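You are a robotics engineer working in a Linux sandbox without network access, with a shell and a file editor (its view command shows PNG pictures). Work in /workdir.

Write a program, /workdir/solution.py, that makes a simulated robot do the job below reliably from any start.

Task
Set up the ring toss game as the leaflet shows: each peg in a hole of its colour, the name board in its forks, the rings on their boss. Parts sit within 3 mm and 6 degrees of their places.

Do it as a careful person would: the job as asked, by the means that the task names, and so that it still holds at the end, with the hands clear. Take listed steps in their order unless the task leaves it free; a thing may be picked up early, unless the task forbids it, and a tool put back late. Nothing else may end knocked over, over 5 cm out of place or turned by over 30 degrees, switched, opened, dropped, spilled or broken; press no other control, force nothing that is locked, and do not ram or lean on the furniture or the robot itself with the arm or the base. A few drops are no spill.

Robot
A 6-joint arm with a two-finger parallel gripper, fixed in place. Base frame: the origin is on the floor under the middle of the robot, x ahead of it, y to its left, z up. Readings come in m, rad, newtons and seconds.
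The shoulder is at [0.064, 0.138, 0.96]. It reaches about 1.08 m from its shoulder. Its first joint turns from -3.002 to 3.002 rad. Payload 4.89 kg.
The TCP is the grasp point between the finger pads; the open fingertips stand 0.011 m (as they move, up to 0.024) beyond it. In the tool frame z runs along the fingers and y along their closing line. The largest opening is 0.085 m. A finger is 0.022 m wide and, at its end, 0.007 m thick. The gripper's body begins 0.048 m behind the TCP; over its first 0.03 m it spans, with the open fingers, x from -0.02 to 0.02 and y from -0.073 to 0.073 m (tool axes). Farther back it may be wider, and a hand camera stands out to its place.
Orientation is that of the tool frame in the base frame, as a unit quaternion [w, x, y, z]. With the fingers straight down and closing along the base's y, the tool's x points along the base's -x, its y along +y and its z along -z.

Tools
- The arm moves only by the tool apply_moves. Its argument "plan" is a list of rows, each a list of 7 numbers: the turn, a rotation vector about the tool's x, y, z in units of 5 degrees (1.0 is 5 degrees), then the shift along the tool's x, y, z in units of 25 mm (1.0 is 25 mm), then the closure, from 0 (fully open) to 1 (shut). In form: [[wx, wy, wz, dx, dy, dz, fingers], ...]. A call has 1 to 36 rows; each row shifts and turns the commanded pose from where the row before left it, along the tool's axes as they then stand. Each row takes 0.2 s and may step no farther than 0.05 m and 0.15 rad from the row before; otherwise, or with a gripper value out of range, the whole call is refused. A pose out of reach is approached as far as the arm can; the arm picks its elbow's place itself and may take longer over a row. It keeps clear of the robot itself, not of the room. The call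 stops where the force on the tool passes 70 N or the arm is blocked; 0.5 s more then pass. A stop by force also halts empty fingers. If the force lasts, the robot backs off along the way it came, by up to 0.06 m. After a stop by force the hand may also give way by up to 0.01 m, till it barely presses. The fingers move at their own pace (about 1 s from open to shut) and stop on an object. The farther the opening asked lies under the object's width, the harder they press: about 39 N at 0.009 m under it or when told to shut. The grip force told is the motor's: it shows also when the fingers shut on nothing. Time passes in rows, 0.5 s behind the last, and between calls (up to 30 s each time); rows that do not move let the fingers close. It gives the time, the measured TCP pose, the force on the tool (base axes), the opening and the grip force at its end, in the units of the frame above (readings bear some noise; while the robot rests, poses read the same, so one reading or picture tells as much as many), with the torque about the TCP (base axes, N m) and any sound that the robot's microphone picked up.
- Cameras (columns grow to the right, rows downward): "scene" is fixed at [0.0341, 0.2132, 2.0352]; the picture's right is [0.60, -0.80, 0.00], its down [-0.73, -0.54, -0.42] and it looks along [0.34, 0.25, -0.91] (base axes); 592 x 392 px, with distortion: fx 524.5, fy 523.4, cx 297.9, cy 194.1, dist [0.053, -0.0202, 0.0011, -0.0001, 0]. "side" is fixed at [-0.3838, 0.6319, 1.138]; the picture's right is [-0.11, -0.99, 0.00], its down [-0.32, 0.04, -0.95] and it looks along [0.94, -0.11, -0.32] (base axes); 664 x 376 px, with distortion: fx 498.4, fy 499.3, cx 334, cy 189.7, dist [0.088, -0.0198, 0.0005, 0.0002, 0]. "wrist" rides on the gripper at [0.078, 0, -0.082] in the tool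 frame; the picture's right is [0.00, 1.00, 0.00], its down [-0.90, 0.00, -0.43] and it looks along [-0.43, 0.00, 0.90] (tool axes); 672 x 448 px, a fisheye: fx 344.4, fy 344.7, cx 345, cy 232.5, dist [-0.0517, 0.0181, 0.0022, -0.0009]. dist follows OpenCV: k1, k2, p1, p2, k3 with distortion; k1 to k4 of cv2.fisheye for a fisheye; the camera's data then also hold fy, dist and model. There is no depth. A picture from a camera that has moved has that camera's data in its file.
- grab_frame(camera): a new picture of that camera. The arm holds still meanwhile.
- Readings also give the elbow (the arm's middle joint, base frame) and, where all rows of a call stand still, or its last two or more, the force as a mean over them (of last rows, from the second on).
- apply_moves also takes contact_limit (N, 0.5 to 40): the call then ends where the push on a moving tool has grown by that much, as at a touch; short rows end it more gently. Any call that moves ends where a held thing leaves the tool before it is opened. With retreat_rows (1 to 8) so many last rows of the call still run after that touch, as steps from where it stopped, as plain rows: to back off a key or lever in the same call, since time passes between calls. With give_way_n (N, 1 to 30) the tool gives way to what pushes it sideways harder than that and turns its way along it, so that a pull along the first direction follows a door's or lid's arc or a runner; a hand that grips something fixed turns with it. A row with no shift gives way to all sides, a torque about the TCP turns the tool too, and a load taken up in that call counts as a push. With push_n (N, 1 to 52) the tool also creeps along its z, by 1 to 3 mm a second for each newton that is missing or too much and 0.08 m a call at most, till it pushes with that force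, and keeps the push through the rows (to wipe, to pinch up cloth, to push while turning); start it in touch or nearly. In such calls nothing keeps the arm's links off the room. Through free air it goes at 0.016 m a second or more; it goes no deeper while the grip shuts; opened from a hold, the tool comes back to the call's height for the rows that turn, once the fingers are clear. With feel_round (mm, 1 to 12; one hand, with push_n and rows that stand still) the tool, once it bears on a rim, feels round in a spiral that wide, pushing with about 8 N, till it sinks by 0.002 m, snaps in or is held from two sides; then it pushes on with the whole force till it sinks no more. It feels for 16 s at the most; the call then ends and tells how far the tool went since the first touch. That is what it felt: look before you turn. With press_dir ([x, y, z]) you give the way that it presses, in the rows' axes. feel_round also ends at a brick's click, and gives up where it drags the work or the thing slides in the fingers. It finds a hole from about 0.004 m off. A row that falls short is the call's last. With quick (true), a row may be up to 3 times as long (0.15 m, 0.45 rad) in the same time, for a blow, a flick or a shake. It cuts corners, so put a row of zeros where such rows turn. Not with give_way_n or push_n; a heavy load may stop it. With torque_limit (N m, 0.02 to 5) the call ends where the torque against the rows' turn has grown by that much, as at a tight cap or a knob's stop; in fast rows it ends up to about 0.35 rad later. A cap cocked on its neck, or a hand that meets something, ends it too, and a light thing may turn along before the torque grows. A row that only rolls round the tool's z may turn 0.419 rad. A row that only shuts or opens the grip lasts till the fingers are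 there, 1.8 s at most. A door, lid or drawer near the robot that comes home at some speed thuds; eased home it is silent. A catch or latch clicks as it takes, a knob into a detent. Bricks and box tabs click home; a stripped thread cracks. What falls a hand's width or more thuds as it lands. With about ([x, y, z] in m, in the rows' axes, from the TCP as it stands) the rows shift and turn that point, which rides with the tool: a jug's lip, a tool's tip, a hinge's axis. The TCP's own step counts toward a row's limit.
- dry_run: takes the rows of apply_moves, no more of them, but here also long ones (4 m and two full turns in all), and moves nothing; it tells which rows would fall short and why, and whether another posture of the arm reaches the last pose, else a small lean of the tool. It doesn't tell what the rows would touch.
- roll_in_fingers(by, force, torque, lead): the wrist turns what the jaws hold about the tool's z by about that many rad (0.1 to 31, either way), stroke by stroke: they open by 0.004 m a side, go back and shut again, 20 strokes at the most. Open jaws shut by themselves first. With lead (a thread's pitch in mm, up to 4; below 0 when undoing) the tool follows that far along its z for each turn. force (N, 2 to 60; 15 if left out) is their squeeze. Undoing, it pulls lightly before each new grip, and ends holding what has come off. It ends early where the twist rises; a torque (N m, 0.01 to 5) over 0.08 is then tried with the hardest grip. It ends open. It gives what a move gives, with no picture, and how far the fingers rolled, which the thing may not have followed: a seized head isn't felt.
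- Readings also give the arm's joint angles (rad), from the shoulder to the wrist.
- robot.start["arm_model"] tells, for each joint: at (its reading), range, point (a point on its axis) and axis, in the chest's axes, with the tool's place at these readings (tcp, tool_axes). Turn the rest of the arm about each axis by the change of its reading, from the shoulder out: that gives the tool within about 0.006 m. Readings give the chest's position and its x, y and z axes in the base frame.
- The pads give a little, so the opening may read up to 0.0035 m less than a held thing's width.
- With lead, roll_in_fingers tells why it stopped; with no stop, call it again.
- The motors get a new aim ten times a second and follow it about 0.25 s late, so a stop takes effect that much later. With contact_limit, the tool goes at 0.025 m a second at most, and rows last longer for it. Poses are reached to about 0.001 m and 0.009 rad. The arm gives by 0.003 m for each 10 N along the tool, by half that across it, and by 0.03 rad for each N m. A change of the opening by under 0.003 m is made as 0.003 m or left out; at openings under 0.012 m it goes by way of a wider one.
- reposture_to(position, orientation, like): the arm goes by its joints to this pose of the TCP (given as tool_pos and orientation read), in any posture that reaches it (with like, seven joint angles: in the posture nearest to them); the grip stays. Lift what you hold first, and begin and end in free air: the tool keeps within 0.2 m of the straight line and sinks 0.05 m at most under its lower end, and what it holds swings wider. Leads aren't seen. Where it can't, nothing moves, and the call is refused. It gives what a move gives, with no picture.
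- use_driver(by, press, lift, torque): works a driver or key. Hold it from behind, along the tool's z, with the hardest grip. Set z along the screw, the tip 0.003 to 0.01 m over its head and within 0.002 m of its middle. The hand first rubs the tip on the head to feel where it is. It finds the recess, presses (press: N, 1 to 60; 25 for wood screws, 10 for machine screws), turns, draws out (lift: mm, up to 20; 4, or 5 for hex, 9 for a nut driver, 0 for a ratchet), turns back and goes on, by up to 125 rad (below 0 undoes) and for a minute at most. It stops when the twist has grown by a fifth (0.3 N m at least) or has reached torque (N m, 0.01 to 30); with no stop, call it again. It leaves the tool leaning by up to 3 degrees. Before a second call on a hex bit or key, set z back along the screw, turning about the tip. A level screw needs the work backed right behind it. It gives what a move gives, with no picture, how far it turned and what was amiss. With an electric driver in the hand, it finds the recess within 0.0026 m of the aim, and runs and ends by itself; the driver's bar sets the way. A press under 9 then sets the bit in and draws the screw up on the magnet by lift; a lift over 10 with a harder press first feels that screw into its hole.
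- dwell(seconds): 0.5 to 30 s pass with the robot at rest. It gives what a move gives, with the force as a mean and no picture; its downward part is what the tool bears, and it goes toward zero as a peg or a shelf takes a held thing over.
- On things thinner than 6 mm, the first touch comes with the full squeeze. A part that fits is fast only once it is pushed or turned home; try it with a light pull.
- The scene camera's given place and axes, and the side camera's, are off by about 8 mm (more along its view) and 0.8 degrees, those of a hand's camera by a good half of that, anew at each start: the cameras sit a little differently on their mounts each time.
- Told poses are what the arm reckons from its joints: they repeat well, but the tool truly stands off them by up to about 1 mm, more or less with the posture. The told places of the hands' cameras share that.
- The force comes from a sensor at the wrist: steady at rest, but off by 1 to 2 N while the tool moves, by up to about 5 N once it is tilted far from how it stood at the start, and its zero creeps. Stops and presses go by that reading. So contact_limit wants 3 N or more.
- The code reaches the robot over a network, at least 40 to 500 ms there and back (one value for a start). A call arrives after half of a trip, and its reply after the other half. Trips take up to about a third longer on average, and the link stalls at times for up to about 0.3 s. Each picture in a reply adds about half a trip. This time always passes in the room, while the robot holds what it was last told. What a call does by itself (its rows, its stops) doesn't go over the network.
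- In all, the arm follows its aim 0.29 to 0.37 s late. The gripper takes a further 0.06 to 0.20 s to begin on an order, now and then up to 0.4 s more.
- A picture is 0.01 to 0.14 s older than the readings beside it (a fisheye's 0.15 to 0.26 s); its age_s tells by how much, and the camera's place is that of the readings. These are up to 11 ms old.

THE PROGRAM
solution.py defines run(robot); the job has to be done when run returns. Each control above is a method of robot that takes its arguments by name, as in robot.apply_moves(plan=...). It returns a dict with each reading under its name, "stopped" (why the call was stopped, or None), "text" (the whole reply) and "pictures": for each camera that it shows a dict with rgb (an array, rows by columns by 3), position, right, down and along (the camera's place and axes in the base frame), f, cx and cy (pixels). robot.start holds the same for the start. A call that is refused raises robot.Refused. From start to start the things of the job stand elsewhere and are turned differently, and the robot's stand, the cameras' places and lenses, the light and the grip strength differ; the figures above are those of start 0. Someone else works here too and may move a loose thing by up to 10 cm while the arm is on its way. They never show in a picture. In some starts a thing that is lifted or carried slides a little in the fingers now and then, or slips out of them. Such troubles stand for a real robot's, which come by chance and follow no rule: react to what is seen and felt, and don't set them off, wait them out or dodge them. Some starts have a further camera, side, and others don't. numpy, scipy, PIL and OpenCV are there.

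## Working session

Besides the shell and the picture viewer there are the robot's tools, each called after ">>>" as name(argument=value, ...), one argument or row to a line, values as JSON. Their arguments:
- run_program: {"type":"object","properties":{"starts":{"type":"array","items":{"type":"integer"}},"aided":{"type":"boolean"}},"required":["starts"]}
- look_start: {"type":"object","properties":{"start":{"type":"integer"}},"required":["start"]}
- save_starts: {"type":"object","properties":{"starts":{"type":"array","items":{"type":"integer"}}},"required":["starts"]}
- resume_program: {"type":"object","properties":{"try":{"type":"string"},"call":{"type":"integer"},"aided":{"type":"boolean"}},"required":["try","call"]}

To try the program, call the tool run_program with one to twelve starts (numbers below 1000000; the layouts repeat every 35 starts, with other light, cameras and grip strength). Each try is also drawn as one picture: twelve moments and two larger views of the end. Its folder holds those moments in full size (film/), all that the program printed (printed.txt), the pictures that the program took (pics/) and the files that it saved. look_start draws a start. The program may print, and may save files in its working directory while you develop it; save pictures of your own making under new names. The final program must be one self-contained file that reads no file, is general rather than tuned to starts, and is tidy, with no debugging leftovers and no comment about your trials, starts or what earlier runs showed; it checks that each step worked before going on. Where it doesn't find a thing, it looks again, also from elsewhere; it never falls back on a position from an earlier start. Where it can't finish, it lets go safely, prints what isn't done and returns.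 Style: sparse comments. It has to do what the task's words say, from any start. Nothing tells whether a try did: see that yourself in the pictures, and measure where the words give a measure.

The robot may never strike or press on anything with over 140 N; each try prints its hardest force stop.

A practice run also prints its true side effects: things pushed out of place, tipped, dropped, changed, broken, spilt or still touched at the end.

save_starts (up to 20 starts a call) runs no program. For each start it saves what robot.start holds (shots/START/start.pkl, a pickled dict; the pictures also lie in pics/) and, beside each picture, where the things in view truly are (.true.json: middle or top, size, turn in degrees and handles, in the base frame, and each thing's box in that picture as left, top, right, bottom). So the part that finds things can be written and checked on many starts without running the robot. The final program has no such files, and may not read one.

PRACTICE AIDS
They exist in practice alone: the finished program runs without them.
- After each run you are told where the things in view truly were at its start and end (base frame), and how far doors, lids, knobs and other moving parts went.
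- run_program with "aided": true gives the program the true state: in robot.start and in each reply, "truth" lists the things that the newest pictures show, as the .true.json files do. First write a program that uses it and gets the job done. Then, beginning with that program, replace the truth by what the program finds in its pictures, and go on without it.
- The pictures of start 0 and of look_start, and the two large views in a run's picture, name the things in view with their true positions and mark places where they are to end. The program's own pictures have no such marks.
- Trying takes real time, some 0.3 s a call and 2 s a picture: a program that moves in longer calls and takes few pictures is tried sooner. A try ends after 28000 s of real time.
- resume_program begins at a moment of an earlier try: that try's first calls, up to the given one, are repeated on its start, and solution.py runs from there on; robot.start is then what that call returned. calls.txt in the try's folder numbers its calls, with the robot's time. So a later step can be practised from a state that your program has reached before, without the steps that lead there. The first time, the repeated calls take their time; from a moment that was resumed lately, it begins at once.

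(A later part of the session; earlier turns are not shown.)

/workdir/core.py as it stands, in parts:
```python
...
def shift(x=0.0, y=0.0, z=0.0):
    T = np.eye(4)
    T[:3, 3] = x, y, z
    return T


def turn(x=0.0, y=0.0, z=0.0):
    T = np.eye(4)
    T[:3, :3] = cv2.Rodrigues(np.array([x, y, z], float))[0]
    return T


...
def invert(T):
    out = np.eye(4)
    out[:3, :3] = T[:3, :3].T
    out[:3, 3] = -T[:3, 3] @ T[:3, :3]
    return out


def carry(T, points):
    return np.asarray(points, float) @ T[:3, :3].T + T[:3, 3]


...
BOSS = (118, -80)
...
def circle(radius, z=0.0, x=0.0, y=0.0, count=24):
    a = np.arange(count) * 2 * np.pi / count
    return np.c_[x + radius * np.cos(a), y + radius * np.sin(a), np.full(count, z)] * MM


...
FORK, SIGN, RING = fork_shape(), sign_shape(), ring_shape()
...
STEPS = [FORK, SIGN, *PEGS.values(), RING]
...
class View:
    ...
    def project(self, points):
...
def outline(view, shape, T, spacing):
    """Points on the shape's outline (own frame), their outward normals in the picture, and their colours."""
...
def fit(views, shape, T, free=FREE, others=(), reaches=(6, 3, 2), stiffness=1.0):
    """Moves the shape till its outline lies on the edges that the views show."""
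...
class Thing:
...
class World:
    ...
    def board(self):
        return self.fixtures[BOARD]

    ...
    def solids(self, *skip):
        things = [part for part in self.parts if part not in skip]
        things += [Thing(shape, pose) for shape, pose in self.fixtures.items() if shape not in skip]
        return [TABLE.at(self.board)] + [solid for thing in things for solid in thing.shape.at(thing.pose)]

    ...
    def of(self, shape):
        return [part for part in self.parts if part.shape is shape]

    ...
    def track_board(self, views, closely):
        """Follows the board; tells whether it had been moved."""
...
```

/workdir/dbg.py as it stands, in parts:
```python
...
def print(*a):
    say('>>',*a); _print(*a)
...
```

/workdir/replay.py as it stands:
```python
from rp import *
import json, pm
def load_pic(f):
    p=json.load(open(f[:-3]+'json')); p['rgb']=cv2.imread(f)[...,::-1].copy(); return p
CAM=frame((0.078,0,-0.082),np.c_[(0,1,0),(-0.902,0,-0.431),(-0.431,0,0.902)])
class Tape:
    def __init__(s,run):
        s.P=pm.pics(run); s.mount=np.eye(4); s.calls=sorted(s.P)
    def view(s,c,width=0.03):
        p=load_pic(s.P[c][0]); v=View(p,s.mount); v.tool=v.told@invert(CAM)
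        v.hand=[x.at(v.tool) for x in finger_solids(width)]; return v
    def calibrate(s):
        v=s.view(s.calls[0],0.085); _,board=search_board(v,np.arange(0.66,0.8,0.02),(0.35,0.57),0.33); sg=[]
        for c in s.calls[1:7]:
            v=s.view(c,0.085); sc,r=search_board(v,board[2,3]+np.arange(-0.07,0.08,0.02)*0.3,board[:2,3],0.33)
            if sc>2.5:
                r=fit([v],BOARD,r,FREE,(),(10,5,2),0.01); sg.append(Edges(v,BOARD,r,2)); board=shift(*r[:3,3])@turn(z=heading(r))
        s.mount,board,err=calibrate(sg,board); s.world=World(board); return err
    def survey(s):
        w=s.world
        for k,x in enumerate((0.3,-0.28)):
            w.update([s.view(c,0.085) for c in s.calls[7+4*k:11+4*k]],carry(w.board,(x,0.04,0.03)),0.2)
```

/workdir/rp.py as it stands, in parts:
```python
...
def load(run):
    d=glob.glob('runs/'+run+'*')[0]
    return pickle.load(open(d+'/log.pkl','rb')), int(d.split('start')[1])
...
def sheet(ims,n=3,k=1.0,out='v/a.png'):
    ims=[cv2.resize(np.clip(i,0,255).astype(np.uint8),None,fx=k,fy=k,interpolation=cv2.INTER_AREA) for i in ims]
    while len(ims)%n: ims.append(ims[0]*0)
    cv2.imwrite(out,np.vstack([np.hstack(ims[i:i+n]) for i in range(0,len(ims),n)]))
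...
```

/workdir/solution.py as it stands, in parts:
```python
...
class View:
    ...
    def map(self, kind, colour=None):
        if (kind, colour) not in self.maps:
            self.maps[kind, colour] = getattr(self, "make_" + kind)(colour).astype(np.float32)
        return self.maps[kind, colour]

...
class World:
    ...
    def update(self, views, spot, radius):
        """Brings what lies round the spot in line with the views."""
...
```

>>> run_program(
  starts=[1024,1025,1026,1027,1028,1029,1030,1031,1032,1033,1034,1035],
)

```text
start 1024: the program ran to its end; ended at 995 s after 416 calls; force stops 0; side effects: none; picture: runs/028_start1024/film.png
truly, at the start (base frame, m): ring toss board middle [0.437, 0.571, 0.754], turned -44.0 degrees; yellow peg middle [0.289, 0.77, 0.768], turned -41.0 degrees; blue peg middle [0.322, 0.808, 0.775], turned -41.0 degrees; red peg middle [0.3, 0.703, 0.752], turned -33.0 degrees; red peg middle [0.256, 0.664, 0.752], turned -124.0 degrees; yellow peg middle [0.252, 0.802, 0.768], turned -41.0 degrees; blue peg middle [0.284, 0.84, 0.775], turned -41.0 degrees; blue peg middle [0.247, 0.873, 0.775], turned -41.0 degrees; red peg middle [0.361, 0.764, 0.728], turned 85.0 degrees; yellow peg middle [0.214, 0.835, 0.768], turned -41.0 degrees; green fork post middle [0.609, 0.445, 0.765], turned 11.0 degrees; green fork post middle [0.721, 0.34, 0.766], turned -45.0 degrees; name board middle [0.739, 0.428, 0.758], turned -45.0 degrees; orange ring middle [0.576, 0.382, 0.734], turned -45.0 degrees; orange ring middle [0.634, 0.323, 0.734], turned -45.0 degrees; orange ring middle [0.693, 0.265, 0.734], turned -45.0 degrees
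truly, at the end (base frame, m): ring toss board middle [0.437, 0.571, 0.754], turned -44.0 degrees; yellow peg middle [0.404, 0.588, 0.77], turned -74.0 degrees; blue peg middle [0.455, 0.64, 0.777], turned -74.0 degrees; red peg middle [0.351, 0.64, 0.762], turned -109.0 degrees; red peg middle [0.355, 0.536, 0.762], turned -140.0 degrees; yellow peg middle [0.4, 0.692, 0.77], turned -72.0 degrees; blue peg middle [0.301, 0.588, 0.777], turned -78.0 degrees; blue peg middle [0.459, 0.536, 0.777], turned -77.0 degrees; red peg middle [0.508, 0.588, 0.762], turned -103.0 degrees; yellow peg middle [0.41, 0.484, 0.77], turned -63.0 degrees; green fork post middle [0.548, 0.621, 0.767], turned -44.0 degrees; green fork post middle [0.432, 0.731, 0.767], turned -44.0 degrees; name board middle [0.49, 0.676, 0.798], turned -44.0 degrees; orange ring middle [0.467, 0.432, 0.75], turned 27.0 degrees; orange ring middle [0.467, 0.432, 0.762], turned 38.0 degrees; orange ring middle [0.467, 0.431, 0.774], turned 9.0 degrees
The game is set up.

start 1025: the program ran to its end; ended at 1017 s after 392 calls; force stops 0; side effects: none; picture: runs/028_start1025/film.png
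truly, at the start (base frame, m): ring toss board middle [0.339, 0.539, 0.754], turned -49.0 degrees; yellow peg middle [0.219, 0.75, 0.768], turned -45.0 degrees; blue peg middle [0.255, 0.785, 0.775], turned -45.0 degrees; red peg middle [0.28, 0.728, 0.74], turned -132.0 degrees; red peg middle [0.188, 0.908, 0.752], turned -59.0 degrees; yellow peg middle [0.184, 0.785, 0.768], turned -45.0 degrees; blue peg middle [0.219, 0.82, 0.775], turned -45.0 degrees; blue peg middle [0.184, 0.856, 0.775], turned -45.0 degrees; red peg middle [0.21, 0.659, 0.742], turned -142.0 degrees; yellow peg middle [0.148, 0.82, 0.768], turned -45.0 degrees; green fork post middle [0.564, 0.439, 0.765], turned -29.0 degrees; green fork post middle [0.651, 0.339, 0.766], turned -45.0 degrees; name board middle [0.668, 0.428, 0.758], turned -45.0 degrees; orange ring middle [0.505, 0.382, 0.734], turned -45.0 degrees; orange ring middle [0.564, 0.323, 0.734], turned -45.0 degrees; orange ring middle [0.622, 0.264, 0.734], turned -45.0 degrees
truly, at the end (base frame, m): ring toss board middle [0.339, 0.539, 0.754], turned -49.0 degrees; yellow peg middle [0.307, 0.559, 0.77], turned -60.0 degrees; blue peg middle [0.357, 0.502, 0.777], turned -77.0 degrees; red peg middle [0.411, 0.55, 0.762], turned 16.0 degrees; red peg middle [0.258, 0.615, 0.762], turned -61.0 degrees; yellow peg middle [0.303, 0.455, 0.77], turned -86.0 degrees; blue peg middle [0.204, 0.568, 0.777], turned -66.0 degrees; blue peg middle [0.362, 0.607, 0.777], turned -73.0 degrees; red peg middle [0.254, 0.512, 0.762], turned -41.0 degrees; yellow peg middle [0.313, 0.663, 0.77], turned -76.0 degrees; green fork post middle [0.452, 0.579, 0.767], turned -49.0 degrees; green fork post middle [0.347, 0.699, 0.767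], turned -49.0 degrees; name board middle [0.4, 0.639, 0.798], turned -49.0 degrees; orange ring middle [0.357, 0.398, 0.75], turned -58.0 degrees; orange ring middle [0.357, 0.398, 0.762], turned 32.0 degrees; orange ring middle [0.356, 0.398, 0.774], turned 3.0 degrees
The game is set up.

start 1026: the program ran to its end; ended at 968 s after 419 calls; force stops 0; side effects: none; picture: runs/028_start1026/film.png
truly, at the start (base frame, m): ring toss board middle [0.502, 0.573, 0.754], turned -45.0 degrees; yellow peg middle [0.348, 0.763, 0.768], turned -51.0 degrees; blue peg middle [0.387, 0.794, 0.775], turned -51.0 degrees; red peg middle [0.337, 0.677, 0.752], turned 46.0 degrees; red peg middle [0.375, 0.714, 0.728], turned -9.0 degrees; yellow peg middle [0.316, 0.801, 0.768], turned -51.0 degrees; blue peg middle [0.355, 0.833, 0.775], turned -51.0 degrees; blue peg middle [0.324, 0.872, 0.775], turned -51.0 degrees; red peg middle [0.246, 0.809, 0.76], turned -51.0 degrees; yellow peg middle [0.285, 0.84, 0.768], turned -51.0 degrees; green fork post middle [0.692, 0.424, 0.765], turned -111.0 degrees; green fork post middle [0.792, 0.339, 0.766], turned -45.0 degrees; name board middle [0.81, 0.428, 0.758], turned -45.0 degrees; orange ring middle [0.646, 0.382, 0.734], turned -45.0 degrees; orange ring middle [0.705, 0.323, 0.734], turned -45.0 degrees; orange ring middle [0.764, 0.264, 0.734], turned -45.0 degrees
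truly, at the end (base frame, m): ring toss board middle [0.502, 0.573, 0.754], turned -45.0 degrees; yellow peg middle [0.468, 0.695, 0.77], turned -74.0 degrees; blue peg middle [0.366, 0.593, 0.777], turned -76.0 degrees; red peg middle [0.417, 0.643, 0.762], turned 7.0 degrees; red peg middle [0.574, 0.588, 0.762], turned -105.0 degrees; yellow peg middle [0.473, 0.487, 0.77], turned -98.0 degrees; blue peg middle [0.523, 0.538, 0.777], turned -87.0 degrees; blue peg middle [0.521, 0.641, 0.777], turned -60.0 degrees; red peg middle [0.419, 0.54, 0.762], turned -75.0 degrees; yellow peg middle [0.47, 0.591, 0.77], turned -70.0 degrees; green fork post middle [0.613, 0.62, 0.767], turned -45.0 degrees; green fork post middle [0.5, 0.733, 0.767], turned -45.0 degrees; name board middle [0.557, 0.677, 0.798], turned -45.0 degrees; orange ring middle [0.529, 0.433, 0.75], turned -25.0 degrees; orange ring middle [0.53, 0.433, 0.762], turned -34.0 degrees; orange ring middle [0.53, 0.433, 0.774], turned -51.0 degrees
The game is set up.

start 1027: the program ran to its end; ended at 826 s after 382 calls; force stops 0; side effects: none; picture: runs/028_start1027/film.png
truly, at the start (base frame, m): ring toss board middle [0.357, 0.634, 0.754], turned -48.0 degrees; yellow peg middle [0.219, 0.82, 0.768], turned -45.0 degrees; blue peg middle [0.254, 0.856, 0.775], turned -45.0 degrees; red peg middle [0.112, 0.802, 0.752], turned -177.0 degrees; red peg middle [0.182, 0.734, 0.752], turned 48.0 degrees; yellow peg middle [0.184, 0.856, 0.768], turned -45.0 degrees; blue peg middle [0.219, 0.891, 0.775], turned -45.0 degrees; blue peg middle [0.184, 0.926, 0.775], turned -45.0 degrees; red peg middle [0.079, 0.833, 0.752], turned 116.0 degrees; yellow peg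 middle [0.148, 0.891, 0.768], turned -45.0 degrees; green fork post middle [0.567, 0.513, 0.765], turned 107.0 degrees; green fork post middle [0.65, 0.41, 0.766], turned -45.0 degrees; name board middle [0.668, 0.499, 0.758], turned -45.0 degrees; orange ring middle [0.505, 0.453, 0.734], turned -45.0 degrees; orange ring middle [0.563, 0.394, 0.734], turned -45.0 degrees; orange ring middle [0.622, 0.335, 0.734], turned -45.0 degrees
truly, at the end (base frame, m): ring toss board middle [0.357, 0.634, 0.754], turned -48.0 degrees; yellow peg middle [0.326, 0.653, 0.77], turned -64.0 degrees; blue peg middle [0.222, 0.661, 0.777], turned -62.0 degrees; red peg middle [0.273, 0.605, 0.762], turned 166.0 degrees; red peg middle [0.276, 0.709, 0.762], turned 22.0 degrees; yellow peg middle [0.323, 0.55, 0.77], turned -78.0 degrees; blue peg middle [0.377, 0.598, 0.777], turned -73.0 degrees; blue peg middle [0.379, 0.702, 0.777], turned -56.0 degrees; red peg middle [0.43, 0.647, 0.762], turned 81.0 degrees; yellow peg middle [0.329, 0.757, 0.77], turned -76.0 degrees; green fork post middle [0.47, 0.676, 0.767], turned 132.0 degrees; green fork post middle [0.363, 0.795, 0.767], turned -48.0 degrees; name board middle [0.416, 0.736, 0.798], turned -48.0 degrees; orange ring middle [0.378, 0.495, 0.75], turned 22.0 degrees; orange ring middle [0.377, 0.494, 0.762], turned 24.0 degrees; orange ring middle [0.375, 0.495, 0.774], turned 0.0 degrees
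The game is set up.

start 1028: the program ran to its end; ended at 971 s after 407 calls; force stops 0; side effects: none; picture: runs/028_start1028/film.png
truly, at the start (base frame, m): ring toss board middle [0.423, 0.641, 0.754], turned -46.0 degrees; yellow peg middle [0.29, 0.82, 0.768], turned -45.0 degrees; blue peg middle [0.325, 0.856, 0.775], turned -45.0 degrees; red peg middle [0.255, 0.785, 0.76], turned -45.0 degrees; red peg middle [0.268, 0.968, 0.752], turned 153.0 degrees; yellow peg middle [0.255, 0.856, 0.768], turned -45.0 degrees; blue peg middle [0.29, 0.891, 0.775], turned -45.0 degrees; blue peg middle [0.255, 0.926, 0.775], turned -45.0 degrees; red peg middle [0.349, 0.935, 0.728], turned 134.0 degrees; yellow peg middle [0.219, 0.891, 0.768], turned -45.0 degrees; green fork post middle [0.626, 0.524, 0.765], turned -159.0 degrees; green fork post middle [0.721, 0.41, 0.766], turned -45.0 degrees; name board middle [0.739, 0.499, 0.758], turned -45.0 degrees; orange ring middle [0.576, 0.453, 0.734], turned -45.0 degrees; orange ring middle [0.634, 0.394, 0.734], turned -45.0 degrees; orange ring middle [0.693, 0.335, 0.734], turned -45.0 degrees
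truly, at the end (base frame, m): ring toss board middle [0.423, 0.641, 0.754], turned -46.0 degrees; yellow peg middle [0.391, 0.556, 0.77], turned -81.0 degrees; blue peg middle [0.443, 0.605, 0.777], turned -80.0 degrees; red peg middle [0.496, 0.654, 0.762], turned -57.0 degrees; red peg middle [0.339, 0.609, 0.762], turned 172.0 degrees; yellow peg middle [0.392, 0.659, 0.77], turned -83.0 degrees; blue peg middle [0.288, 0.664, 0.777], turned -62.0 degrees; blue peg middle [0.443, 0.709, 0.777], turned -70.0 degrees; red peg middle [0.34, 0.713, 0.762], turned 88.0 degrees; yellow peg middle [0.392, 0.764, 0.77], turned -51.0 degrees; green fork post middle [0.425, 0.801, 0.767], turned -46.0 degrees; green fork post middle [0.536, 0.686, 0.767], turned -46.0 degrees; name board middle [0.48, 0.743, 0.798], turned -46.0 degrees; orange ring middle [0.447, 0.5, 0.75], turned 39.0 degrees; orange ring middle [0.447, 0.501, 0.762], turned 31.0 degrees; orange ring middle [0.444, 0.502, 0.774], turned 1.0 degrees
The game is set up.

start 1029: the program ran to its end; ended at 1045 s after 410 calls; force stops 0; side effects: none; picture: runs/028_start1029/film.png
truly, at the start (base frame, m): ring toss board middle [0.431, 0.643, 0.754], turned -45.0 degrees; yellow peg middle [0.29, 0.82, 0.768], turned -45.0 degrees; blue peg middle [0.325, 0.856, 0.775], turned -45.0 degrees; red peg middle [0.134, 0.851, 0.752], turned 178.0 degrees; red peg middle [0.339, 0.812, 0.752], turned -151.0 degrees; yellow peg middle [0.255, 0.856, 0.768], turned -45.0 degrees; blue peg middle [0.29, 0.891, 0.775], turned -45.0 degrees; blue peg middle [0.255, 0.926, 0.775], turned -45.0 degrees; red peg middle [0.148, 0.914, 0.728], turned 44.0 degrees; yellow peg middle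 [0.219, 0.891, 0.768], turned -45.0 degrees; green fork post middle [0.626, 0.51, 0.765], turned -83.0 degrees; green fork post middle [0.721, 0.41, 0.766], turned -45.0 degrees; name board middle [0.739, 0.499, 0.758], turned -45.0 degrees; orange ring middle [0.576, 0.453, 0.734], turned -45.0 degrees; orange ring middle [0.634, 0.394, 0.734], turned -45.0 degrees; orange ring middle [0.693, 0.335, 0.734], turned -45.0 degrees
truly, at the end (base frame, m): ring toss board middle [0.431, 0.643, 0.754], turned -45.0 degrees; yellow peg middle [0.401, 0.557, 0.77], turned -84.0 degrees; blue peg middle [0.451, 0.712, 0.777], turned -83.0 degrees; red peg middle [0.504, 0.658, 0.762], turned 155.0 degrees; red peg middle [0.349, 0.61, 0.762], turned -158.0 degrees; yellow peg middle [0.399, 0.661, 0.77], turned -80.0 degrees; blue peg middle [0.453, 0.609, 0.777], turned -65.0 degrees; blue peg middle [0.295, 0.663, 0.777], turned -46.0 degrees; red peg middle [0.347, 0.715, 0.762], turned -120.0 degrees; yellow peg middle [0.397, 0.765, 0.77], turned -75.0 degrees; green fork post middle [0.543, 0.691, 0.767], turned -45.0 degrees; green fork post middle [0.429, 0.804, 0.767], turned -45.0 degrees; name board middle [0.486, 0.747, 0.798], turned -45.0 degrees; orange ring middle [0.458, 0.504, 0.75], turned 30.0 degrees; orange ring middle [0.458, 0.505, 0.762], turned 38.0 degrees; orange ring middle [0.458, 0.504, 0.774], turned 3.0 degrees
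The game is set up.

start 1030: the program ran to its end; ended at 1050 s after 404 calls; force stops 0; side effects: none; picture: runs/028_start1030/film.png
truly, at the start (base frame, m): ring toss board middle [0.256, 0.54, 0.754], turned -44.0 degrees; yellow peg middle [0.148, 0.75, 0.768], turned -45.0 degrees; blue peg middle [0.184, 0.785, 0.775], turned -45.0 degrees; red peg middle [0.143, 0.666, 0.746], turned -123.0 degrees; red peg middle [0.025, 0.855, 0.728], turned -123.0 degrees; yellow peg middle [0.113, 0.785, 0.768], turned -45.0 degrees; blue peg middle [0.148, 0.82, 0.775], turned -45.0 degrees; blue peg middle [0.113, 0.856, 0.775], turned -45.0 degrees; red peg middle [0.015, 0.717, 0.728], turned -52.0 degrees; yellow peg middle [0.078, 0.82, 0.768], turned -45.0 degrees; green fork post middle [0.542, 0.428, 0.765], turned -42.0 degrees; green fork post middle [0.58, 0.34, 0.766], turned -45.0 degrees; name board middle [0.597, 0.428, 0.758], turned -45.0 degrees; orange ring middle [0.434, 0.382, 0.734], turned -45.0 degrees; orange ring middle [0.493, 0.323, 0.734], turned -45.0 degrees; orange ring middle [0.551, 0.265, 0.734], turned -45.0 degrees
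truly, at the end (base frame, m): ring toss board middle [0.256, 0.54, 0.754], turned -44.0 degrees; yellow peg middle [0.224, 0.557, 0.77], turned -65.0 degrees; blue peg middle [0.277, 0.505, 0.777], turned -81.0 degrees; red peg middle [0.17, 0.609, 0.762], turned -134.0 degrees; red peg middle [0.327, 0.556, 0.762], turned 151.0 degrees; yellow peg middle [0.228, 0.453, 0.77], turned -66.0 degrees; blue peg middle [0.12, 0.558, 0.777], turned -50.0 degrees; blue peg middle [0.274, 0.608, 0.777], turned -70.0 degrees; red peg middle [0.174, 0.505, 0.762], turned -164.0 degrees; yellow peg middle [0.22, 0.661, 0.77], turned -67.0 degrees; green fork post middle [0.251, 0.7, 0.767], turned -44.0 degrees; green fork post middle [0.366, 0.588, 0.767], turned -44.0 degrees; name board middle [0.308, 0.644, 0.798], turned -44.0 degrees; orange ring middle [0.284, 0.4, 0.75], turned 27.0 degrees; orange ring middle [0.285, 0.401, 0.762], turned 36.0 degrees; orange ring middle [0.284, 0.4, 0.774], turned -1.0 degrees
The game is set up.

start 1031: the program ran to its end; ended at 949 s after 407 calls; force stops 0; side effects: none; picture: runs/028_start1031/film.png
truly, at the start (base frame, m): ring toss board middle [0.431, 0.644, 0.754], turned -45.0 degrees; yellow peg middle [0.29, 0.82, 0.768], turned -45.0 degrees; blue peg middle [0.325, 0.856, 0.775], turned -45.0 degrees; red peg middle [0.365, 0.872, 0.752], turned 171.0 degrees; red peg middle [0.148, 0.873, 0.752], turned 89.0 degrees; yellow peg middle [0.254, 0.856, 0.768], turned -45.0 degrees; blue peg middle [0.29, 0.891, 0.775], turned -45.0 degrees; blue peg middle [0.254, 0.926, 0.775], turned -45.0 degrees; red peg middle [0.295, 0.769, 0.752], turned 45.0 degrees; yellow peg middle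 [0.219, 0.891, 0.768], turned -45.0 degrees; green fork post middle [0.624, 0.514, 0.765], turned -47.0 degrees; green fork post middle [0.721, 0.41, 0.766], turned -45.0 degrees; name board middle [0.739, 0.499, 0.758], turned -45.0 degrees; orange ring middle [0.575, 0.453, 0.734], turned -45.0 degrees; orange ring middle [0.634, 0.394, 0.734], turned -45.0 degrees; orange ring middle [0.693, 0.335, 0.734], turned -45.0 degrees
truly, at the end (base frame, m): ring toss board middle [0.431, 0.644, 0.754], turned -45.0 degrees; yellow peg middle [0.401, 0.557, 0.77], turned -81.0 degrees; blue peg middle [0.451, 0.712, 0.777], turned 41.0 degrees; red peg middle [0.347, 0.714, 0.762], turned -170.0 degrees; red peg middle [0.349, 0.61, 0.762], turned 63.0 degrees; yellow peg middle [0.399, 0.661, 0.77], turned -74.0 degrees; blue peg middle [0.453, 0.609, 0.777], turned -74.0 degrees; blue peg middle [0.295, 0.664, 0.777], turned -41.0 degrees; red peg middle [0.504, 0.659, 0.762], turned 32.0 degrees; yellow peg middle [0.397, 0.766, 0.77], turned -61.0 degrees; green fork post middle [0.542, 0.691, 0.767], turned -45.0 degrees; green fork post middle [0.429, 0.804, 0.767], turned -45.0 degrees; name board middle [0.486, 0.747, 0.798], turned -45.0 degrees; orange ring middle [0.459, 0.504, 0.75], turned 33.0 degrees; orange ring middle [0.458, 0.504, 0.762], turned 28.0 degrees; orange ring middle [0.458, 0.504, 0.774], turned 2.0 degrees
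Trying again: a blue peg slipped out of the fingers.
The game is set up.

start 1032: the program ran to its end; ended at 1033 s after 425 calls; force stops 0; side effects: none; picture: runs/028_start1032/film.png
truly, at the start (base frame, m): ring toss board middle [0.431, 0.573, 0.754], turned -45.0 degrees; yellow peg middle [0.29, 0.75, 0.768], turned -45.0 degrees; blue peg middle [0.325, 0.785, 0.775], turned -45.0 degrees; red peg middle [0.35, 0.86, 0.728], turned -48.0 degrees; red peg middle [0.219, 0.75, 0.76], turned -45.0 degrees; yellow peg middle [0.254, 0.785, 0.768], turned -45.0 degrees; blue peg middle [0.29, 0.82, 0.775], turned -45.0 degrees; blue peg middle [0.254, 0.856, 0.775], turned -45.0 degrees; red peg middle [0.31, 0.714, 0.752], turned 78.0 degrees; yellow peg middle [0.219, 0.82, 0.768], turned -45.0 degrees; green fork post middle [0.624, 0.443, 0.765], turned -28.0 degrees; green fork post middle [0.721, 0.34, 0.766], turned -45.0 degrees; name board middle [0.739, 0.428, 0.758], turned -45.0 degrees; orange ring middle [0.576, 0.382, 0.734], turned -45.0 degrees; orange ring middle [0.634, 0.323, 0.734], turned -45.0 degrees; orange ring middle [0.693, 0.265, 0.734], turned -45.0 degrees
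truly, at the end (base frame, m): ring toss board middle [0.431, 0.573, 0.754], turned -45.0 degrees; yellow peg middle [0.399, 0.591, 0.77], turned -77.0 degrees; blue peg middle [0.45, 0.642, 0.777], turned -80.0 degrees; red peg middle [0.503, 0.588, 0.762], turned 75.0 degrees; red peg middle [0.346, 0.644, 0.762], turned -65.0 degrees; yellow peg middle [0.397, 0.695, 0.77], turned -77.0 degrees; blue peg middle [0.453, 0.538, 0.777], turned -75.0 degrees; blue peg middle [0.296, 0.593, 0.777], turned -51.0 degrees; red peg middle [0.348, 0.54, 0.762], turned 73.0 degrees; yellow peg middle [0.401, 0.486, 0.77], turned -62.0 degrees; green fork post middle [0.542, 0.62, 0.767], turned -45.0 degrees; green fork post middle [0.429, 0.734, 0.767], turned -45.0 degrees; name board middle [0.486, 0.676, 0.798], turned -45.0 degrees; orange ring middle [0.458, 0.433, 0.75], turned 27.0 degrees; orange ring middle [0.458, 0.433, 0.774], turned 40.0 degrees; orange ring middle [0.458, 0.434, 0.762], turned -24.0 degrees
Trying again: a ring was moved.
The game is set up.

start 1033: the program ran to its end; ended at 889 s after 398 calls; force stops 0; side effects: none; picture: runs/028_start1033/film.png
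truly, at the start (base frame, m): ring toss board middle [0.367, 0.566, 0.754], turned -44.0 degrees; yellow peg middle [0.219, 0.75, 0.768], turned -45.0 degrees; blue peg middle [0.255, 0.785, 0.775], turned -45.0 degrees; red peg middle [0.238, 0.686, 0.742], turned -128.0 degrees; red peg middle [0.284, 0.759, 0.752], turned -30.0 degrees; yellow peg middle [0.184, 0.785, 0.768], turned -45.0 degrees; blue peg middle [0.219, 0.82, 0.775], turned -45.0 degrees; blue peg middle [0.184, 0.856, 0.775], turned -45.0 degrees; red peg middle [0.113, 0.697, 0.728], turned 125.0 degrees; yellow peg middle [0.148, 0.82, 0.768], turned -45.0 degrees; green fork post middle [0.562, 0.438, 0.765], turned 108.0 degrees; green fork post middle [0.651, 0.339, 0.766], turned -45.0 degrees; name board middle [0.668, 0.428, 0.758], turned -45.0 degrees; orange ring middle [0.505, 0.382, 0.734], turned -45.0 degrees; orange ring middle [0.564, 0.323, 0.734], turned -45.0 degrees; orange ring middle [0.622, 0.264, 0.734], turned -45.0 degrees
truly, at the end (base frame, m): ring toss board middle [0.367, 0.564, 0.754], turned -43.0 degrees; yellow peg middle [0.339, 0.477, 0.77], turned -76.0 degrees; blue peg middle [0.384, 0.633, 0.777], turned -76.0 degrees; red peg middle [0.285, 0.529, 0.762], turned -10.0 degrees; red peg middle [0.438, 0.583, 0.762], turned -60.0 degrees; yellow peg middle [0.335, 0.581, 0.77], turned -76.0 degrees; blue peg middle [0.231, 0.58, 0.777], turned -62.0 degrees; blue peg middle [0.389, 0.53, 0.777], turned -60.0 degrees; red peg middle [0.28, 0.633, 0.762], turned -103.0 degrees; yellow peg middle [0.329, 0.686, 0.77], turned -63.0 degrees; green fork post middle [0.476, 0.615, 0.767], turned 136.0 degrees; green fork post middle [0.36, 0.725, 0.767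], turned -44.0 degrees; name board middle [0.418, 0.67, 0.798], turned -44.0 degrees; orange ring middle [0.399, 0.425, 0.75], turned 24.0 degrees; orange ring middle [0.398, 0.425, 0.762], turned 41.0 degrees; orange ring middle [0.398, 0.425, 0.774], turned 4.0 degrees
The game is set up.

start 1034: the program ran to its end; ended at 1203 s after 447 calls; force stops 0; side effects: none; picture: runs/028_start1034/film.png
truly, at the start (base frame, m): ring toss board middle [0.393, 0.6, 0.754], turned -48.0 degrees; yellow peg middle [0.255, 0.785, 0.768], turned -45.0 degrees; blue peg middle [0.29, 0.82, 0.775], turned -45.0 degrees; red peg middle [0.188, 0.915, 0.752], turned 166.0 degrees; red peg middle [0.327, 0.776, 0.742], turned 39.0 degrees; yellow peg middle [0.219, 0.82, 0.768], turned -45.0 degrees; blue peg middle [0.255, 0.856, 0.775], turned -45.0 degrees; blue peg middle [0.219, 0.891, 0.775], turned -45.0 degrees; red peg middle [0.128, 0.748, 0.728], turned -45.0 degrees; yellow peg middle [0.184, 0.856, 0.768], turned -45.0 degrees; green fork post middle [0.569, 0.478, 0.765], turned 125.0 degrees; green fork post middle [0.686, 0.375, 0.766], turned -45.0 degrees; name board middle [0.704, 0.463, 0.758], turned -45.0 degrees; orange ring middle [0.54, 0.417, 0.734], turned -45.0 degrees; orange ring middle [0.599, 0.359, 0.734], turned -45.0 degrees; orange ring middle [0.658, 0.3, 0.734], turned -45.0 degrees
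truly, at the end (base frame, m): ring toss board middle [0.393, 0.6, 0.754], turned -48.0 degrees; yellow peg middle [0.358, 0.516, 0.77], turned -83.0 degrees; blue peg middle [0.259, 0.628, 0.777], turned -69.0 degrees; red peg middle [0.466, 0.611, 0.762], turned 140.0 degrees; red peg middle [0.309, 0.572, 0.762], turned 127.0 degrees; yellow peg middle [0.366, 0.723, 0.77], turned -65.0 degrees; blue peg middle [0.412, 0.564, 0.777], turned -81.0 degrees; blue peg middle [0.415, 0.667, 0.777], turned 12.0 degrees; red peg middle [0.313, 0.675, 0.762], turned 132.0 degrees; yellow peg middle [0.363, 0.62, 0.77], turned -64.0 degrees; green fork post middle [0.506, 0.641, 0.767], turned 132.0 degrees; green fork post middle [0.4, 0.761, 0.767], turned -48.0 degrees; name board middle [0.454, 0.701, 0.798], turned -48.0 degrees; orange ring middle [0.411, 0.459, 0.75], turned 29.0 degrees; orange ring middle [0.412, 0.459, 0.762], turned 24.0 degrees; orange ring middle [0.412, 0.459, 0.774], turned 3.0 degrees
Trying again: a blue peg slipped out of the fingers.
The game is set up.

start 1035: the program ran to its end; ended at 1045 s after 427 calls; force stops 0; side effects: none; picture: runs/028_start1035/film.png
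truly, at the start (base frame, m): ring toss board middle [0.328, 0.534, 0.754], turned -48.0 degrees; yellow peg middle [0.185, 0.719, 0.768], turned -47.0 degrees; blue peg middle [0.222, 0.753, 0.775], turned -47.0 degrees; red peg middle [0.198, 0.652, 0.743], turned -129.0 degrees; red peg middle [0.114, 0.619, 0.728], turned -46.0 degrees; yellow peg middle [0.151, 0.755, 0.768], turned -47.0 degrees; blue peg middle [0.187, 0.79, 0.775], turned -47.0 degrees; blue peg middle [0.153, 0.826, 0.775], turned -47.0 degrees; red peg middle [0.267, 0.717, 0.742], turned 39.0 degrees; yellow peg middle [0.117, 0.792, 0.768], turned -47.0 degrees; green fork post middle [0.543, 0.442, 0.739], turned 25.0 degrees; green fork post middle [0.615, 0.304, 0.766], turned -45.0 degrees; name board middle [0.633, 0.393, 0.758], turned -45.0 degrees; orange ring middle [0.47, 0.346, 0.734], turned -45.0 degrees; orange ring middle [0.528, 0.288, 0.734], turned -45.0 degrees; orange ring middle [0.587, 0.229, 0.734], turned -45.0 degrees
truly, at the end (base frame, m): ring toss board middle [0.328, 0.534, 0.754], turned -48.0 degrees; yellow peg middle [0.294, 0.449, 0.77], turned -85.0 degrees; blue peg middle [0.348, 0.498, 0.777], turned -74.0 degrees; red peg middle [0.244, 0.505, 0.762], turned -27.0 degrees; red peg middle [0.4, 0.546, 0.762], turned -108.0 degrees; yellow peg middle [0.297, 0.553, 0.77], turned -59.0 degrees; blue peg middle [0.193, 0.56, 0.777], turned -62.0 degrees; blue peg middle [0.35, 0.601, 0.777], turned -77.0 degrees; red peg middle [0.246, 0.608, 0.762], turned 11.0 degrees; yellow peg middle [0.3, 0.657, 0.77], turned -70.0 degrees; green fork post middle [0.332, 0.694, 0.767], turned -48.0 degrees; green fork post middle [0.44, 0.576, 0.767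], turned -47.0 degrees; name board middle [0.387, 0.634, 0.798], turned -48.0 degrees; orange ring middle [0.348, 0.393, 0.75], turned -58.0 degrees; orange ring middle [0.348, 0.393, 0.762], turned 25.0 degrees; orange ring middle [0.35, 0.393, 0.774], turned 0.0 degrees
The game is set up.
```

```bash
cd /workdir && cat > measure.py <<'EOF'
import numpy as np, sys
from scipy.optimize import least_squares
H={c:[] for c in 'ybr'}
for r in range(3):
    for k in range(3): H['ybr'[(k-r)%3]].append((-110+75*k,62-72*r))
H.update(f=[(-115,112),(45,112)],n=[(-35,112)],o=[(118,-80)])
for line in open(sys.argv[1]):
    v=line.split(); bx,by,a=map(float,v[1:4]); P=np.array(v[4:],float).reshape(15,2); kinds='ybrrybbryffnooo'
    def err(x):
        t=np.radians(x[2]); Q=(P-x[:2])@np.array([[np.cos(t),-np.sin(t)],[np.sin(t),np.cos(t)]])
        idx=[int(np.argmin(np.linalg.norm(np.array(H[k])-q,axis=1))) for k,q in zip(kinds,Q)]
        return np.array([q-H[k][i] for k,q,i in zip(kinds,Q,idx)]),idx
    x=least_squares(lambda x:err(x)[0][:11].ravel(),[bx,by,a],bounds=([bx-.5,by-.5,a-.5],[bx+.5,by+.5,a+.5])).x
    e,idx=err(x); d=np.linalg.norm(e,axis=1)
    print(v[0],'distinct holes',len(set(zip(kinds[:11],idx))),'pegs %.1f forks %.1f name %.1f rings %.1f mm'%(d[:9].max(),d[9:11].max(),d[11],d[12:].max()))
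EOF
cat > end28.txt <<'EOF'
1024 437 571 -44 404 588 455 640 351 640 355 536 400 692 301 588 459 536 508 588 410 484 548 621 432 731 490 676 467 432 467 432 467 431
1025 339 539 -49 307 559 357 502 411 550 258 615 303 455 204 568 362 607 254 512 313 663 452 579 347 699 400 639 357 398 357 398 356 398
1026 502 573 -45 468 695 366 593 417 643 574 588 473 487 523 538 521 641 419 540 470 591 613 620 500 733 557 677 529 433 530 433 530 433
1027 357 634 -48 326 653 222 661 273 605 276 709 323 550 377 598 379 702 430 647 329 757 470 676 363 795 416 736 378 495 377 494 375 495
1028 423 641 -46 391 556 443 605 496 654 339 609 392 659 288 664 443 709 340 713 392 764 425 801 536 686 480 743 447 500 447 501 444 502
1029 431 643 -45 401 557 451 712 504 658 349 610 399 661 453 609 295 663 347 715 397 765 543 691 429 804 486 747 458 504 458 505 458 504
1030 256 540 -44 224 557 277 505 170 609 327 556 228 453 120 558 274 608 174 505 220 661 251 700 366 588 308 644 284 400 285 401 284 400
1031 431 644 -45 401 557 451 712 347 714 349 610 399 661 453 609 295 664 504 659 397 766 542 691 429 804 486 747 459 504 458 504 458 504
1032 431 573 -45 399 591 450 642 503 588 346 644 397 695 453 538 296 593 348 540 401 486 542 620 429 734 486 676 458 433 458 433 458 434
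1033 367 564 -43 339 477 384 633 285 529 438 583 335 581 231 580 389 530 280 633 329 686 476 615 360 725 418 670 399 425 398 425 398 425
1034 393 600 -48 358 516 259 628 466 611 309 572 366 723 412 564 415 667 313 675 363 620 506 641 400 761 454 701 411 459 412 459 412 459
1035 328 534 -48 294 449 348 498 244 505 400 546 297 553 193 560 350 601 246 608 300 657 332 694 440 576 387 634 348 393 348 393 350 393
EOF
python measure.py end28.txt; cmp solution.py runs/028_start1034/solution.py && echo same
```

```text
1024 distinct holes 11 pegs 0.9 forks 0.9 name 0.7 rings 0.6 mm
1025 distinct holes 11 pegs 0.9 forks 0.5 name 0.4 rings 1.0 mm
1026 distinct holes 11 pegs 0.9 forks 0.4 name 0.6 rings 1.3 mm
1027 distinct holes 11 pegs 0.6 forks 0.4 name 0.7 rings 2.8 mm
1028 distinct holes 11 pegs 0.8 forks 1.0 name 0.4 rings 3.1 mm
1029 distinct holes 11 pegs 1.1 forks 0.6 name 0.4 rings 1.6 mm
1030 distinct holes 11 pegs 0.7 forks 0.6 name 0.8 rings 1.1 mm
1031 distinct holes 11 pegs 0.9 forks 0.3 name 0.6 rings 0.9 mm
1032 distinct holes 11 pegs 0.9 forks 0.4 name 1.0 rings 1.0 mm
1033 distinct holes 11 pegs 1.0 forks 0.3 name 0.1 rings 1.4 mm
1034 distinct holes 11 pegs 1.1 forks 0.6 name 0.7 rings 0.7 mm
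1035 distinct holes 11 pegs 0.8 forks 0.9 name 1.3 rings 1.8 mm
same
```

View /workdir/runs/028_start1034/film.png

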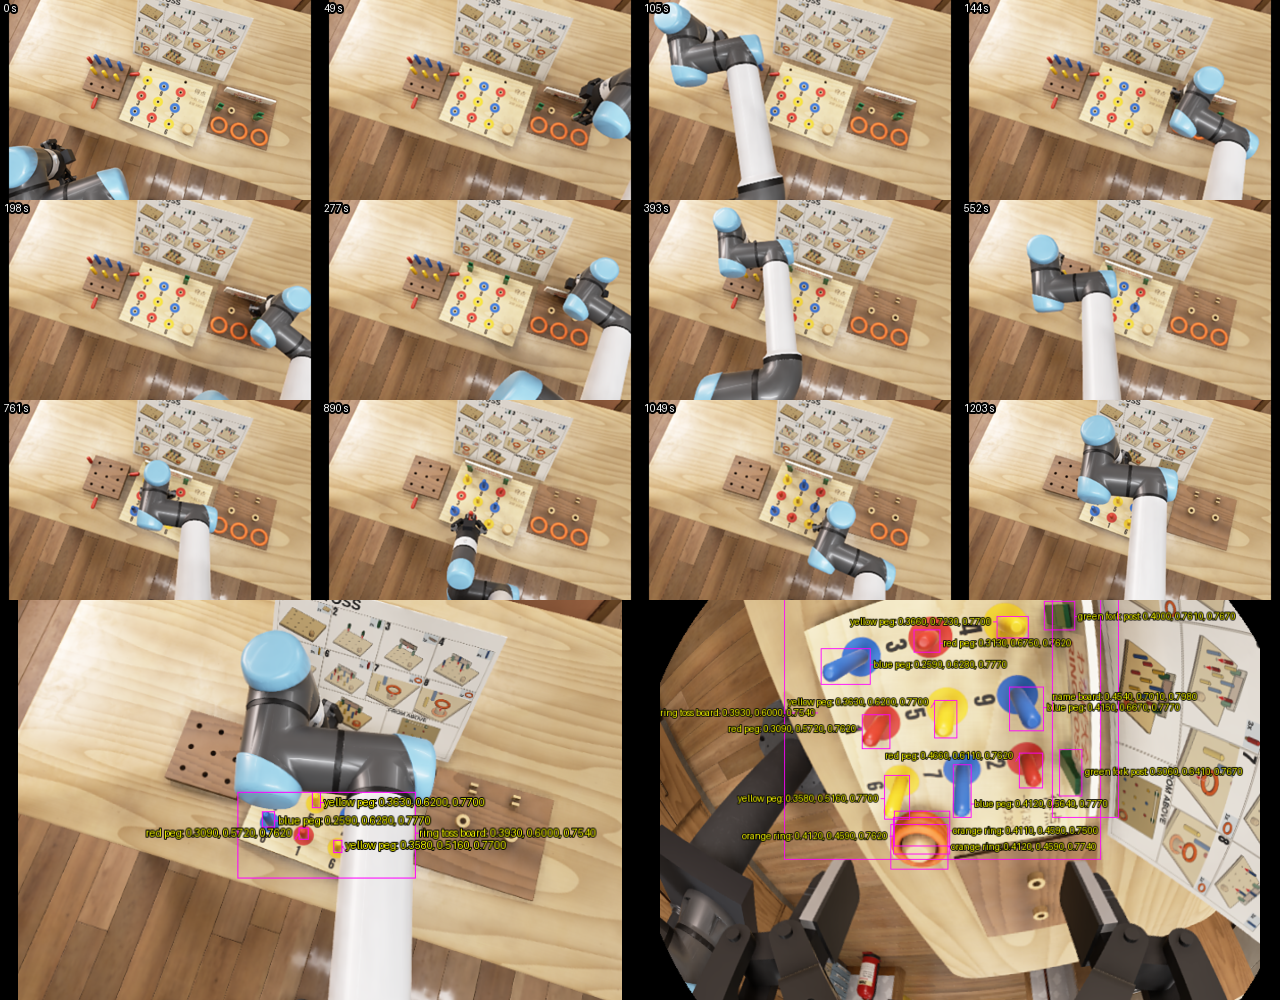

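```bash
cd /workdir && export OMP_NUM_THREADS=1 && cat > t58.py <<'EOF'
from rp import *
import os
first=True
for run in sorted(os.listdir('runs')):
    if run[:3] not in ('013','014','016','024','027') or not os.path.exists('runs/%s/log.pkl'%run): continue
    L,s=load(run)
    T=[e for e in L if e['truth'] and sum('ring' in x['name'] and 'toss' not in x['name'] for x in e['truth'])==3 and any('toss' in x['name'] for x in e['truth'])]
    if not T: continue
    t=T[-1]['truth']; b=[x for x in t if 'toss' in x['name']][0]
    if first: print(b,[x for x in t if 'orange' in x['name']][0]); first=False
    B=shift(*b['centre'][:2])@turn(z=np.radians(b.get('turn',b.get('yaw'))))
    R=sorted([carry(invert(B),x['centre'])*1000-(*BOSS,0) for x in t if 'orange' in x['name']],key=lambda p:p[2])
    if np.abs(np.array(R)[:,:2]).max()<10: print(run,' '.join('(%.1f %.1f |%.1f|)'%(p[0],p[1],np.hypot(*p[:2])) for p in R))
EOF
python t58.py
```

```text
{'name': 'ring toss board', 'centre': [0.423, 0.641, 0.754], 'size': [0.32, 0.27, 0.068], 'yaw': -46.0, 'tilt': 0, 'foot_top_z': [0.72, 0.788]} {'name': 'orange ring', 'centre': [0.576, 0.453, 0.734], 'size': [0.071, 0.068, 0.012], 'yaw': -45.0, 'tilt': 0, 'foot_top_z': [0.728, 0.74]}
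013_start15 (-0.6 0.2 |0.6|) (0.1 -0.6 |0.6|) (0.1 -0.6 |0.6|)
013_start22 (-0.6 0.0 |0.6|) (0.1 -0.7 |0.7|) (0.1 0.7 |0.7|)
013_start27 (0.1 0.9 |0.9|) (0.1 0.9 |0.9|) (0.1 -0.6 |0.6|)
013_start34 (-0.6 -0.8 |1.0|) (-0.6 -0.8 |1.0|) (-0.6 -0.8 |1.0|)
013_start9 (0.8 0.1 |0.8|) (0.1 0.9 |0.9|) (0.1 -0.6 |0.6|)
014_start10 (0.2 1.1 |1.1|) (0.9 1.8 |2.0|) (0.3 -0.3 |0.5|)
014_start13 (-0.6 -1.4 |1.5|) (-2.7 -0.7 |2.8|) (-1.3 -0.7 |1.5|)
014_start14 (0.1 0.1 |0.1|) (0.1 0.1 |0.1|) (0.1 0.1 |0.1|)
014_start2 (0.6 1.3 |1.4|) (-0.2 0.7 |0.7|) (-0.2 0.7 |0.7|)
014_start20 (0.8 1.3 |1.5|) (0.8 1.3 |1.5|) (0.9 -0.2 |0.9|)
014_start3 (0.1 1.9 |1.9|) (-0.6 1.2 |1.3|) (-2.7 0.4 |2.7|)
014_start4 (0.8 0.8 |1.1|) (-0.6 0.8 |1.0|) (-2.0 -0.6 |2.1|)
014_start8 (-1.3 -0.1 |1.3|) (-1.3 -0.1 |1.3|) (-0.5 -2.2 |2.3|)
024_start41 (-0.6 -0.8 |1.0|) (-0.6 0.6 |0.9|) (0.9 -2.2 |2.3|)
024_start42 (-0.6 0.0 |0.6|) (-0.6 0.0 |0.6|) (-2.1 1.4 |2.5|)
024_start46 (0.1 0.1 |0.1|) (0.8 0.8 |1.1|) (0.1 0.1 |0.1|)
024_start47 (1.6 0.6 |1.7|) (0.8 1.3 |1.5|) (0.8 1.3 |1.5|)
024_start51 (0.1 0.1 |0.1|) (0.8 0.8 |1.1|) (0.1 0.1 |0.1|)
024_start54 (-0.4 -1.6 |1.7|) (0.2 -0.9 |0.9|) (-0.4 -1.6 |1.7|)
024_start58 (0.2 0.5 |0.5|) (0.2 0.5 |0.5|) (-0.6 1.2 |1.3|)
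024_start59 (-2.0 -0.9 |2.1|) (-0.5 -2.2 |2.3|) (-2.0 -0.9 |2.1|)
024_start61 (0.4 0.9 |0.9|) (-1.1 -0.5 |1.2|) (-1.1 -0.5 |1.2|)
024_start63 (-0.2 0.9 |0.9|) (0.5 0.1 |0.5|) (-0.3 -0.5 |0.6|)
024_start65 (0.1 0.7 |0.7|) (0.1 0.7 |0.7|) (0.1 -0.7 |0.7|)
024_start67 (0.8 2.2 |2.4|) (0.8 2.2 |2.4|) (0.8 0.8 |1.1|)
027_start55 (0.2 0.5 |0.5|) (0.2 0.5 |0.5|) (1.5 2.0 |2.5|)
027_start64 (-0.5 0.9 |1.0|) (0.2 0.2 |0.3|) (-0.5 -0.5 |0.7|)
027_start66 (-1.2 0.4 |1.3|) (-0.5 -0.2 |0.6|) (-1.2 0.4 |1.3|)
027_start69 (-1.3 -0.1 |1.3|) (-0.6 -0.8 |1.0|) (-0.6 -0.8 |1.0|)
```

```bash
cd /workdir && export OMP_NUM_THREADS=1 && cat > t59.py <<'EOF'
from replay import *
ims=[]
for run in ['028_start%d'%s for s in range(1024,1036)]:
    t=Tape(run); t.calibrate(); w=t.world; first=w.board.copy()
    vs=[t.view(c,0.085) for c in t.calls[-7:]]
    w.parts=[Thing(s,w.board@P) for s in STEPS for P in s.places]
    w.track_board(vs[-4:],True); w.track_board(vs,True)
    top=w.of(RING)[2]
    T=fit(vs,RING,top.pose,(0,1),[x for x in w.solids(*w.of(RING))],(4,3,2,2))
    e=(invert(w.board@RING.places[2])@T)[:2,3]*1000
    print(run,np.round(e,1),'%.1f'%np.hypot(*e))
    if run[-2:] in ('27','28'):
        for v,B,ring in [(t.view(t.calls[2],0.085),first,0),(t.view(t.calls[5],0.085),first,0),(vs[0],w.board,1),(vs[1],w.board,1)]:
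            c=v.project(carry(B,[(0.118,-0.08,0.05)]))[0]; k=3.5; M=np.array([[k,0,200-k*c[0]],[0,k,200-k*c[1]]])
            im=cv2.warpAffine(v.rgb[...,::-1].astype(np.uint8),M,(400,400),flags=cv2.INTER_CUBIC)
            pts=carry(T,outline(v,RING,T,3)[0]) if ring else carry(B,np.vstack([circle(20,z,*BOSS,count=40) for z in (24,54)]))
            for q in v.project(pts)*k+M[:,2]: cv2.circle(im,tuple(np.rint(q).astype(int)),1,(255,0,0),-1)
            ims.append(im)
sheet(ims,4)
EOF
python t59.py
```

```text
028_start1024 [-0.1 -0.1] 0.2
028_start1025 [-0.3  0.4] 0.5
028_start1026 [0.4 0.7] 0.8
028_start1027 [-3.  -0.1] 3.0
028_start1028 [-2.7 -0.4] 2.7
028_start1029 [-0.9  0.7] 1.2
028_start1030 [-0.5 -0.9] 1.1
028_start1031 [-0.4  0.8] 0.9
028_start1032 [-0.6  0.4] 0.7
028_start1033 [0.8 0.1] 0.8
028_start1034 [-0.6  0.3] 0.6
028_start1035 [1.4 1.9] 2.3
```

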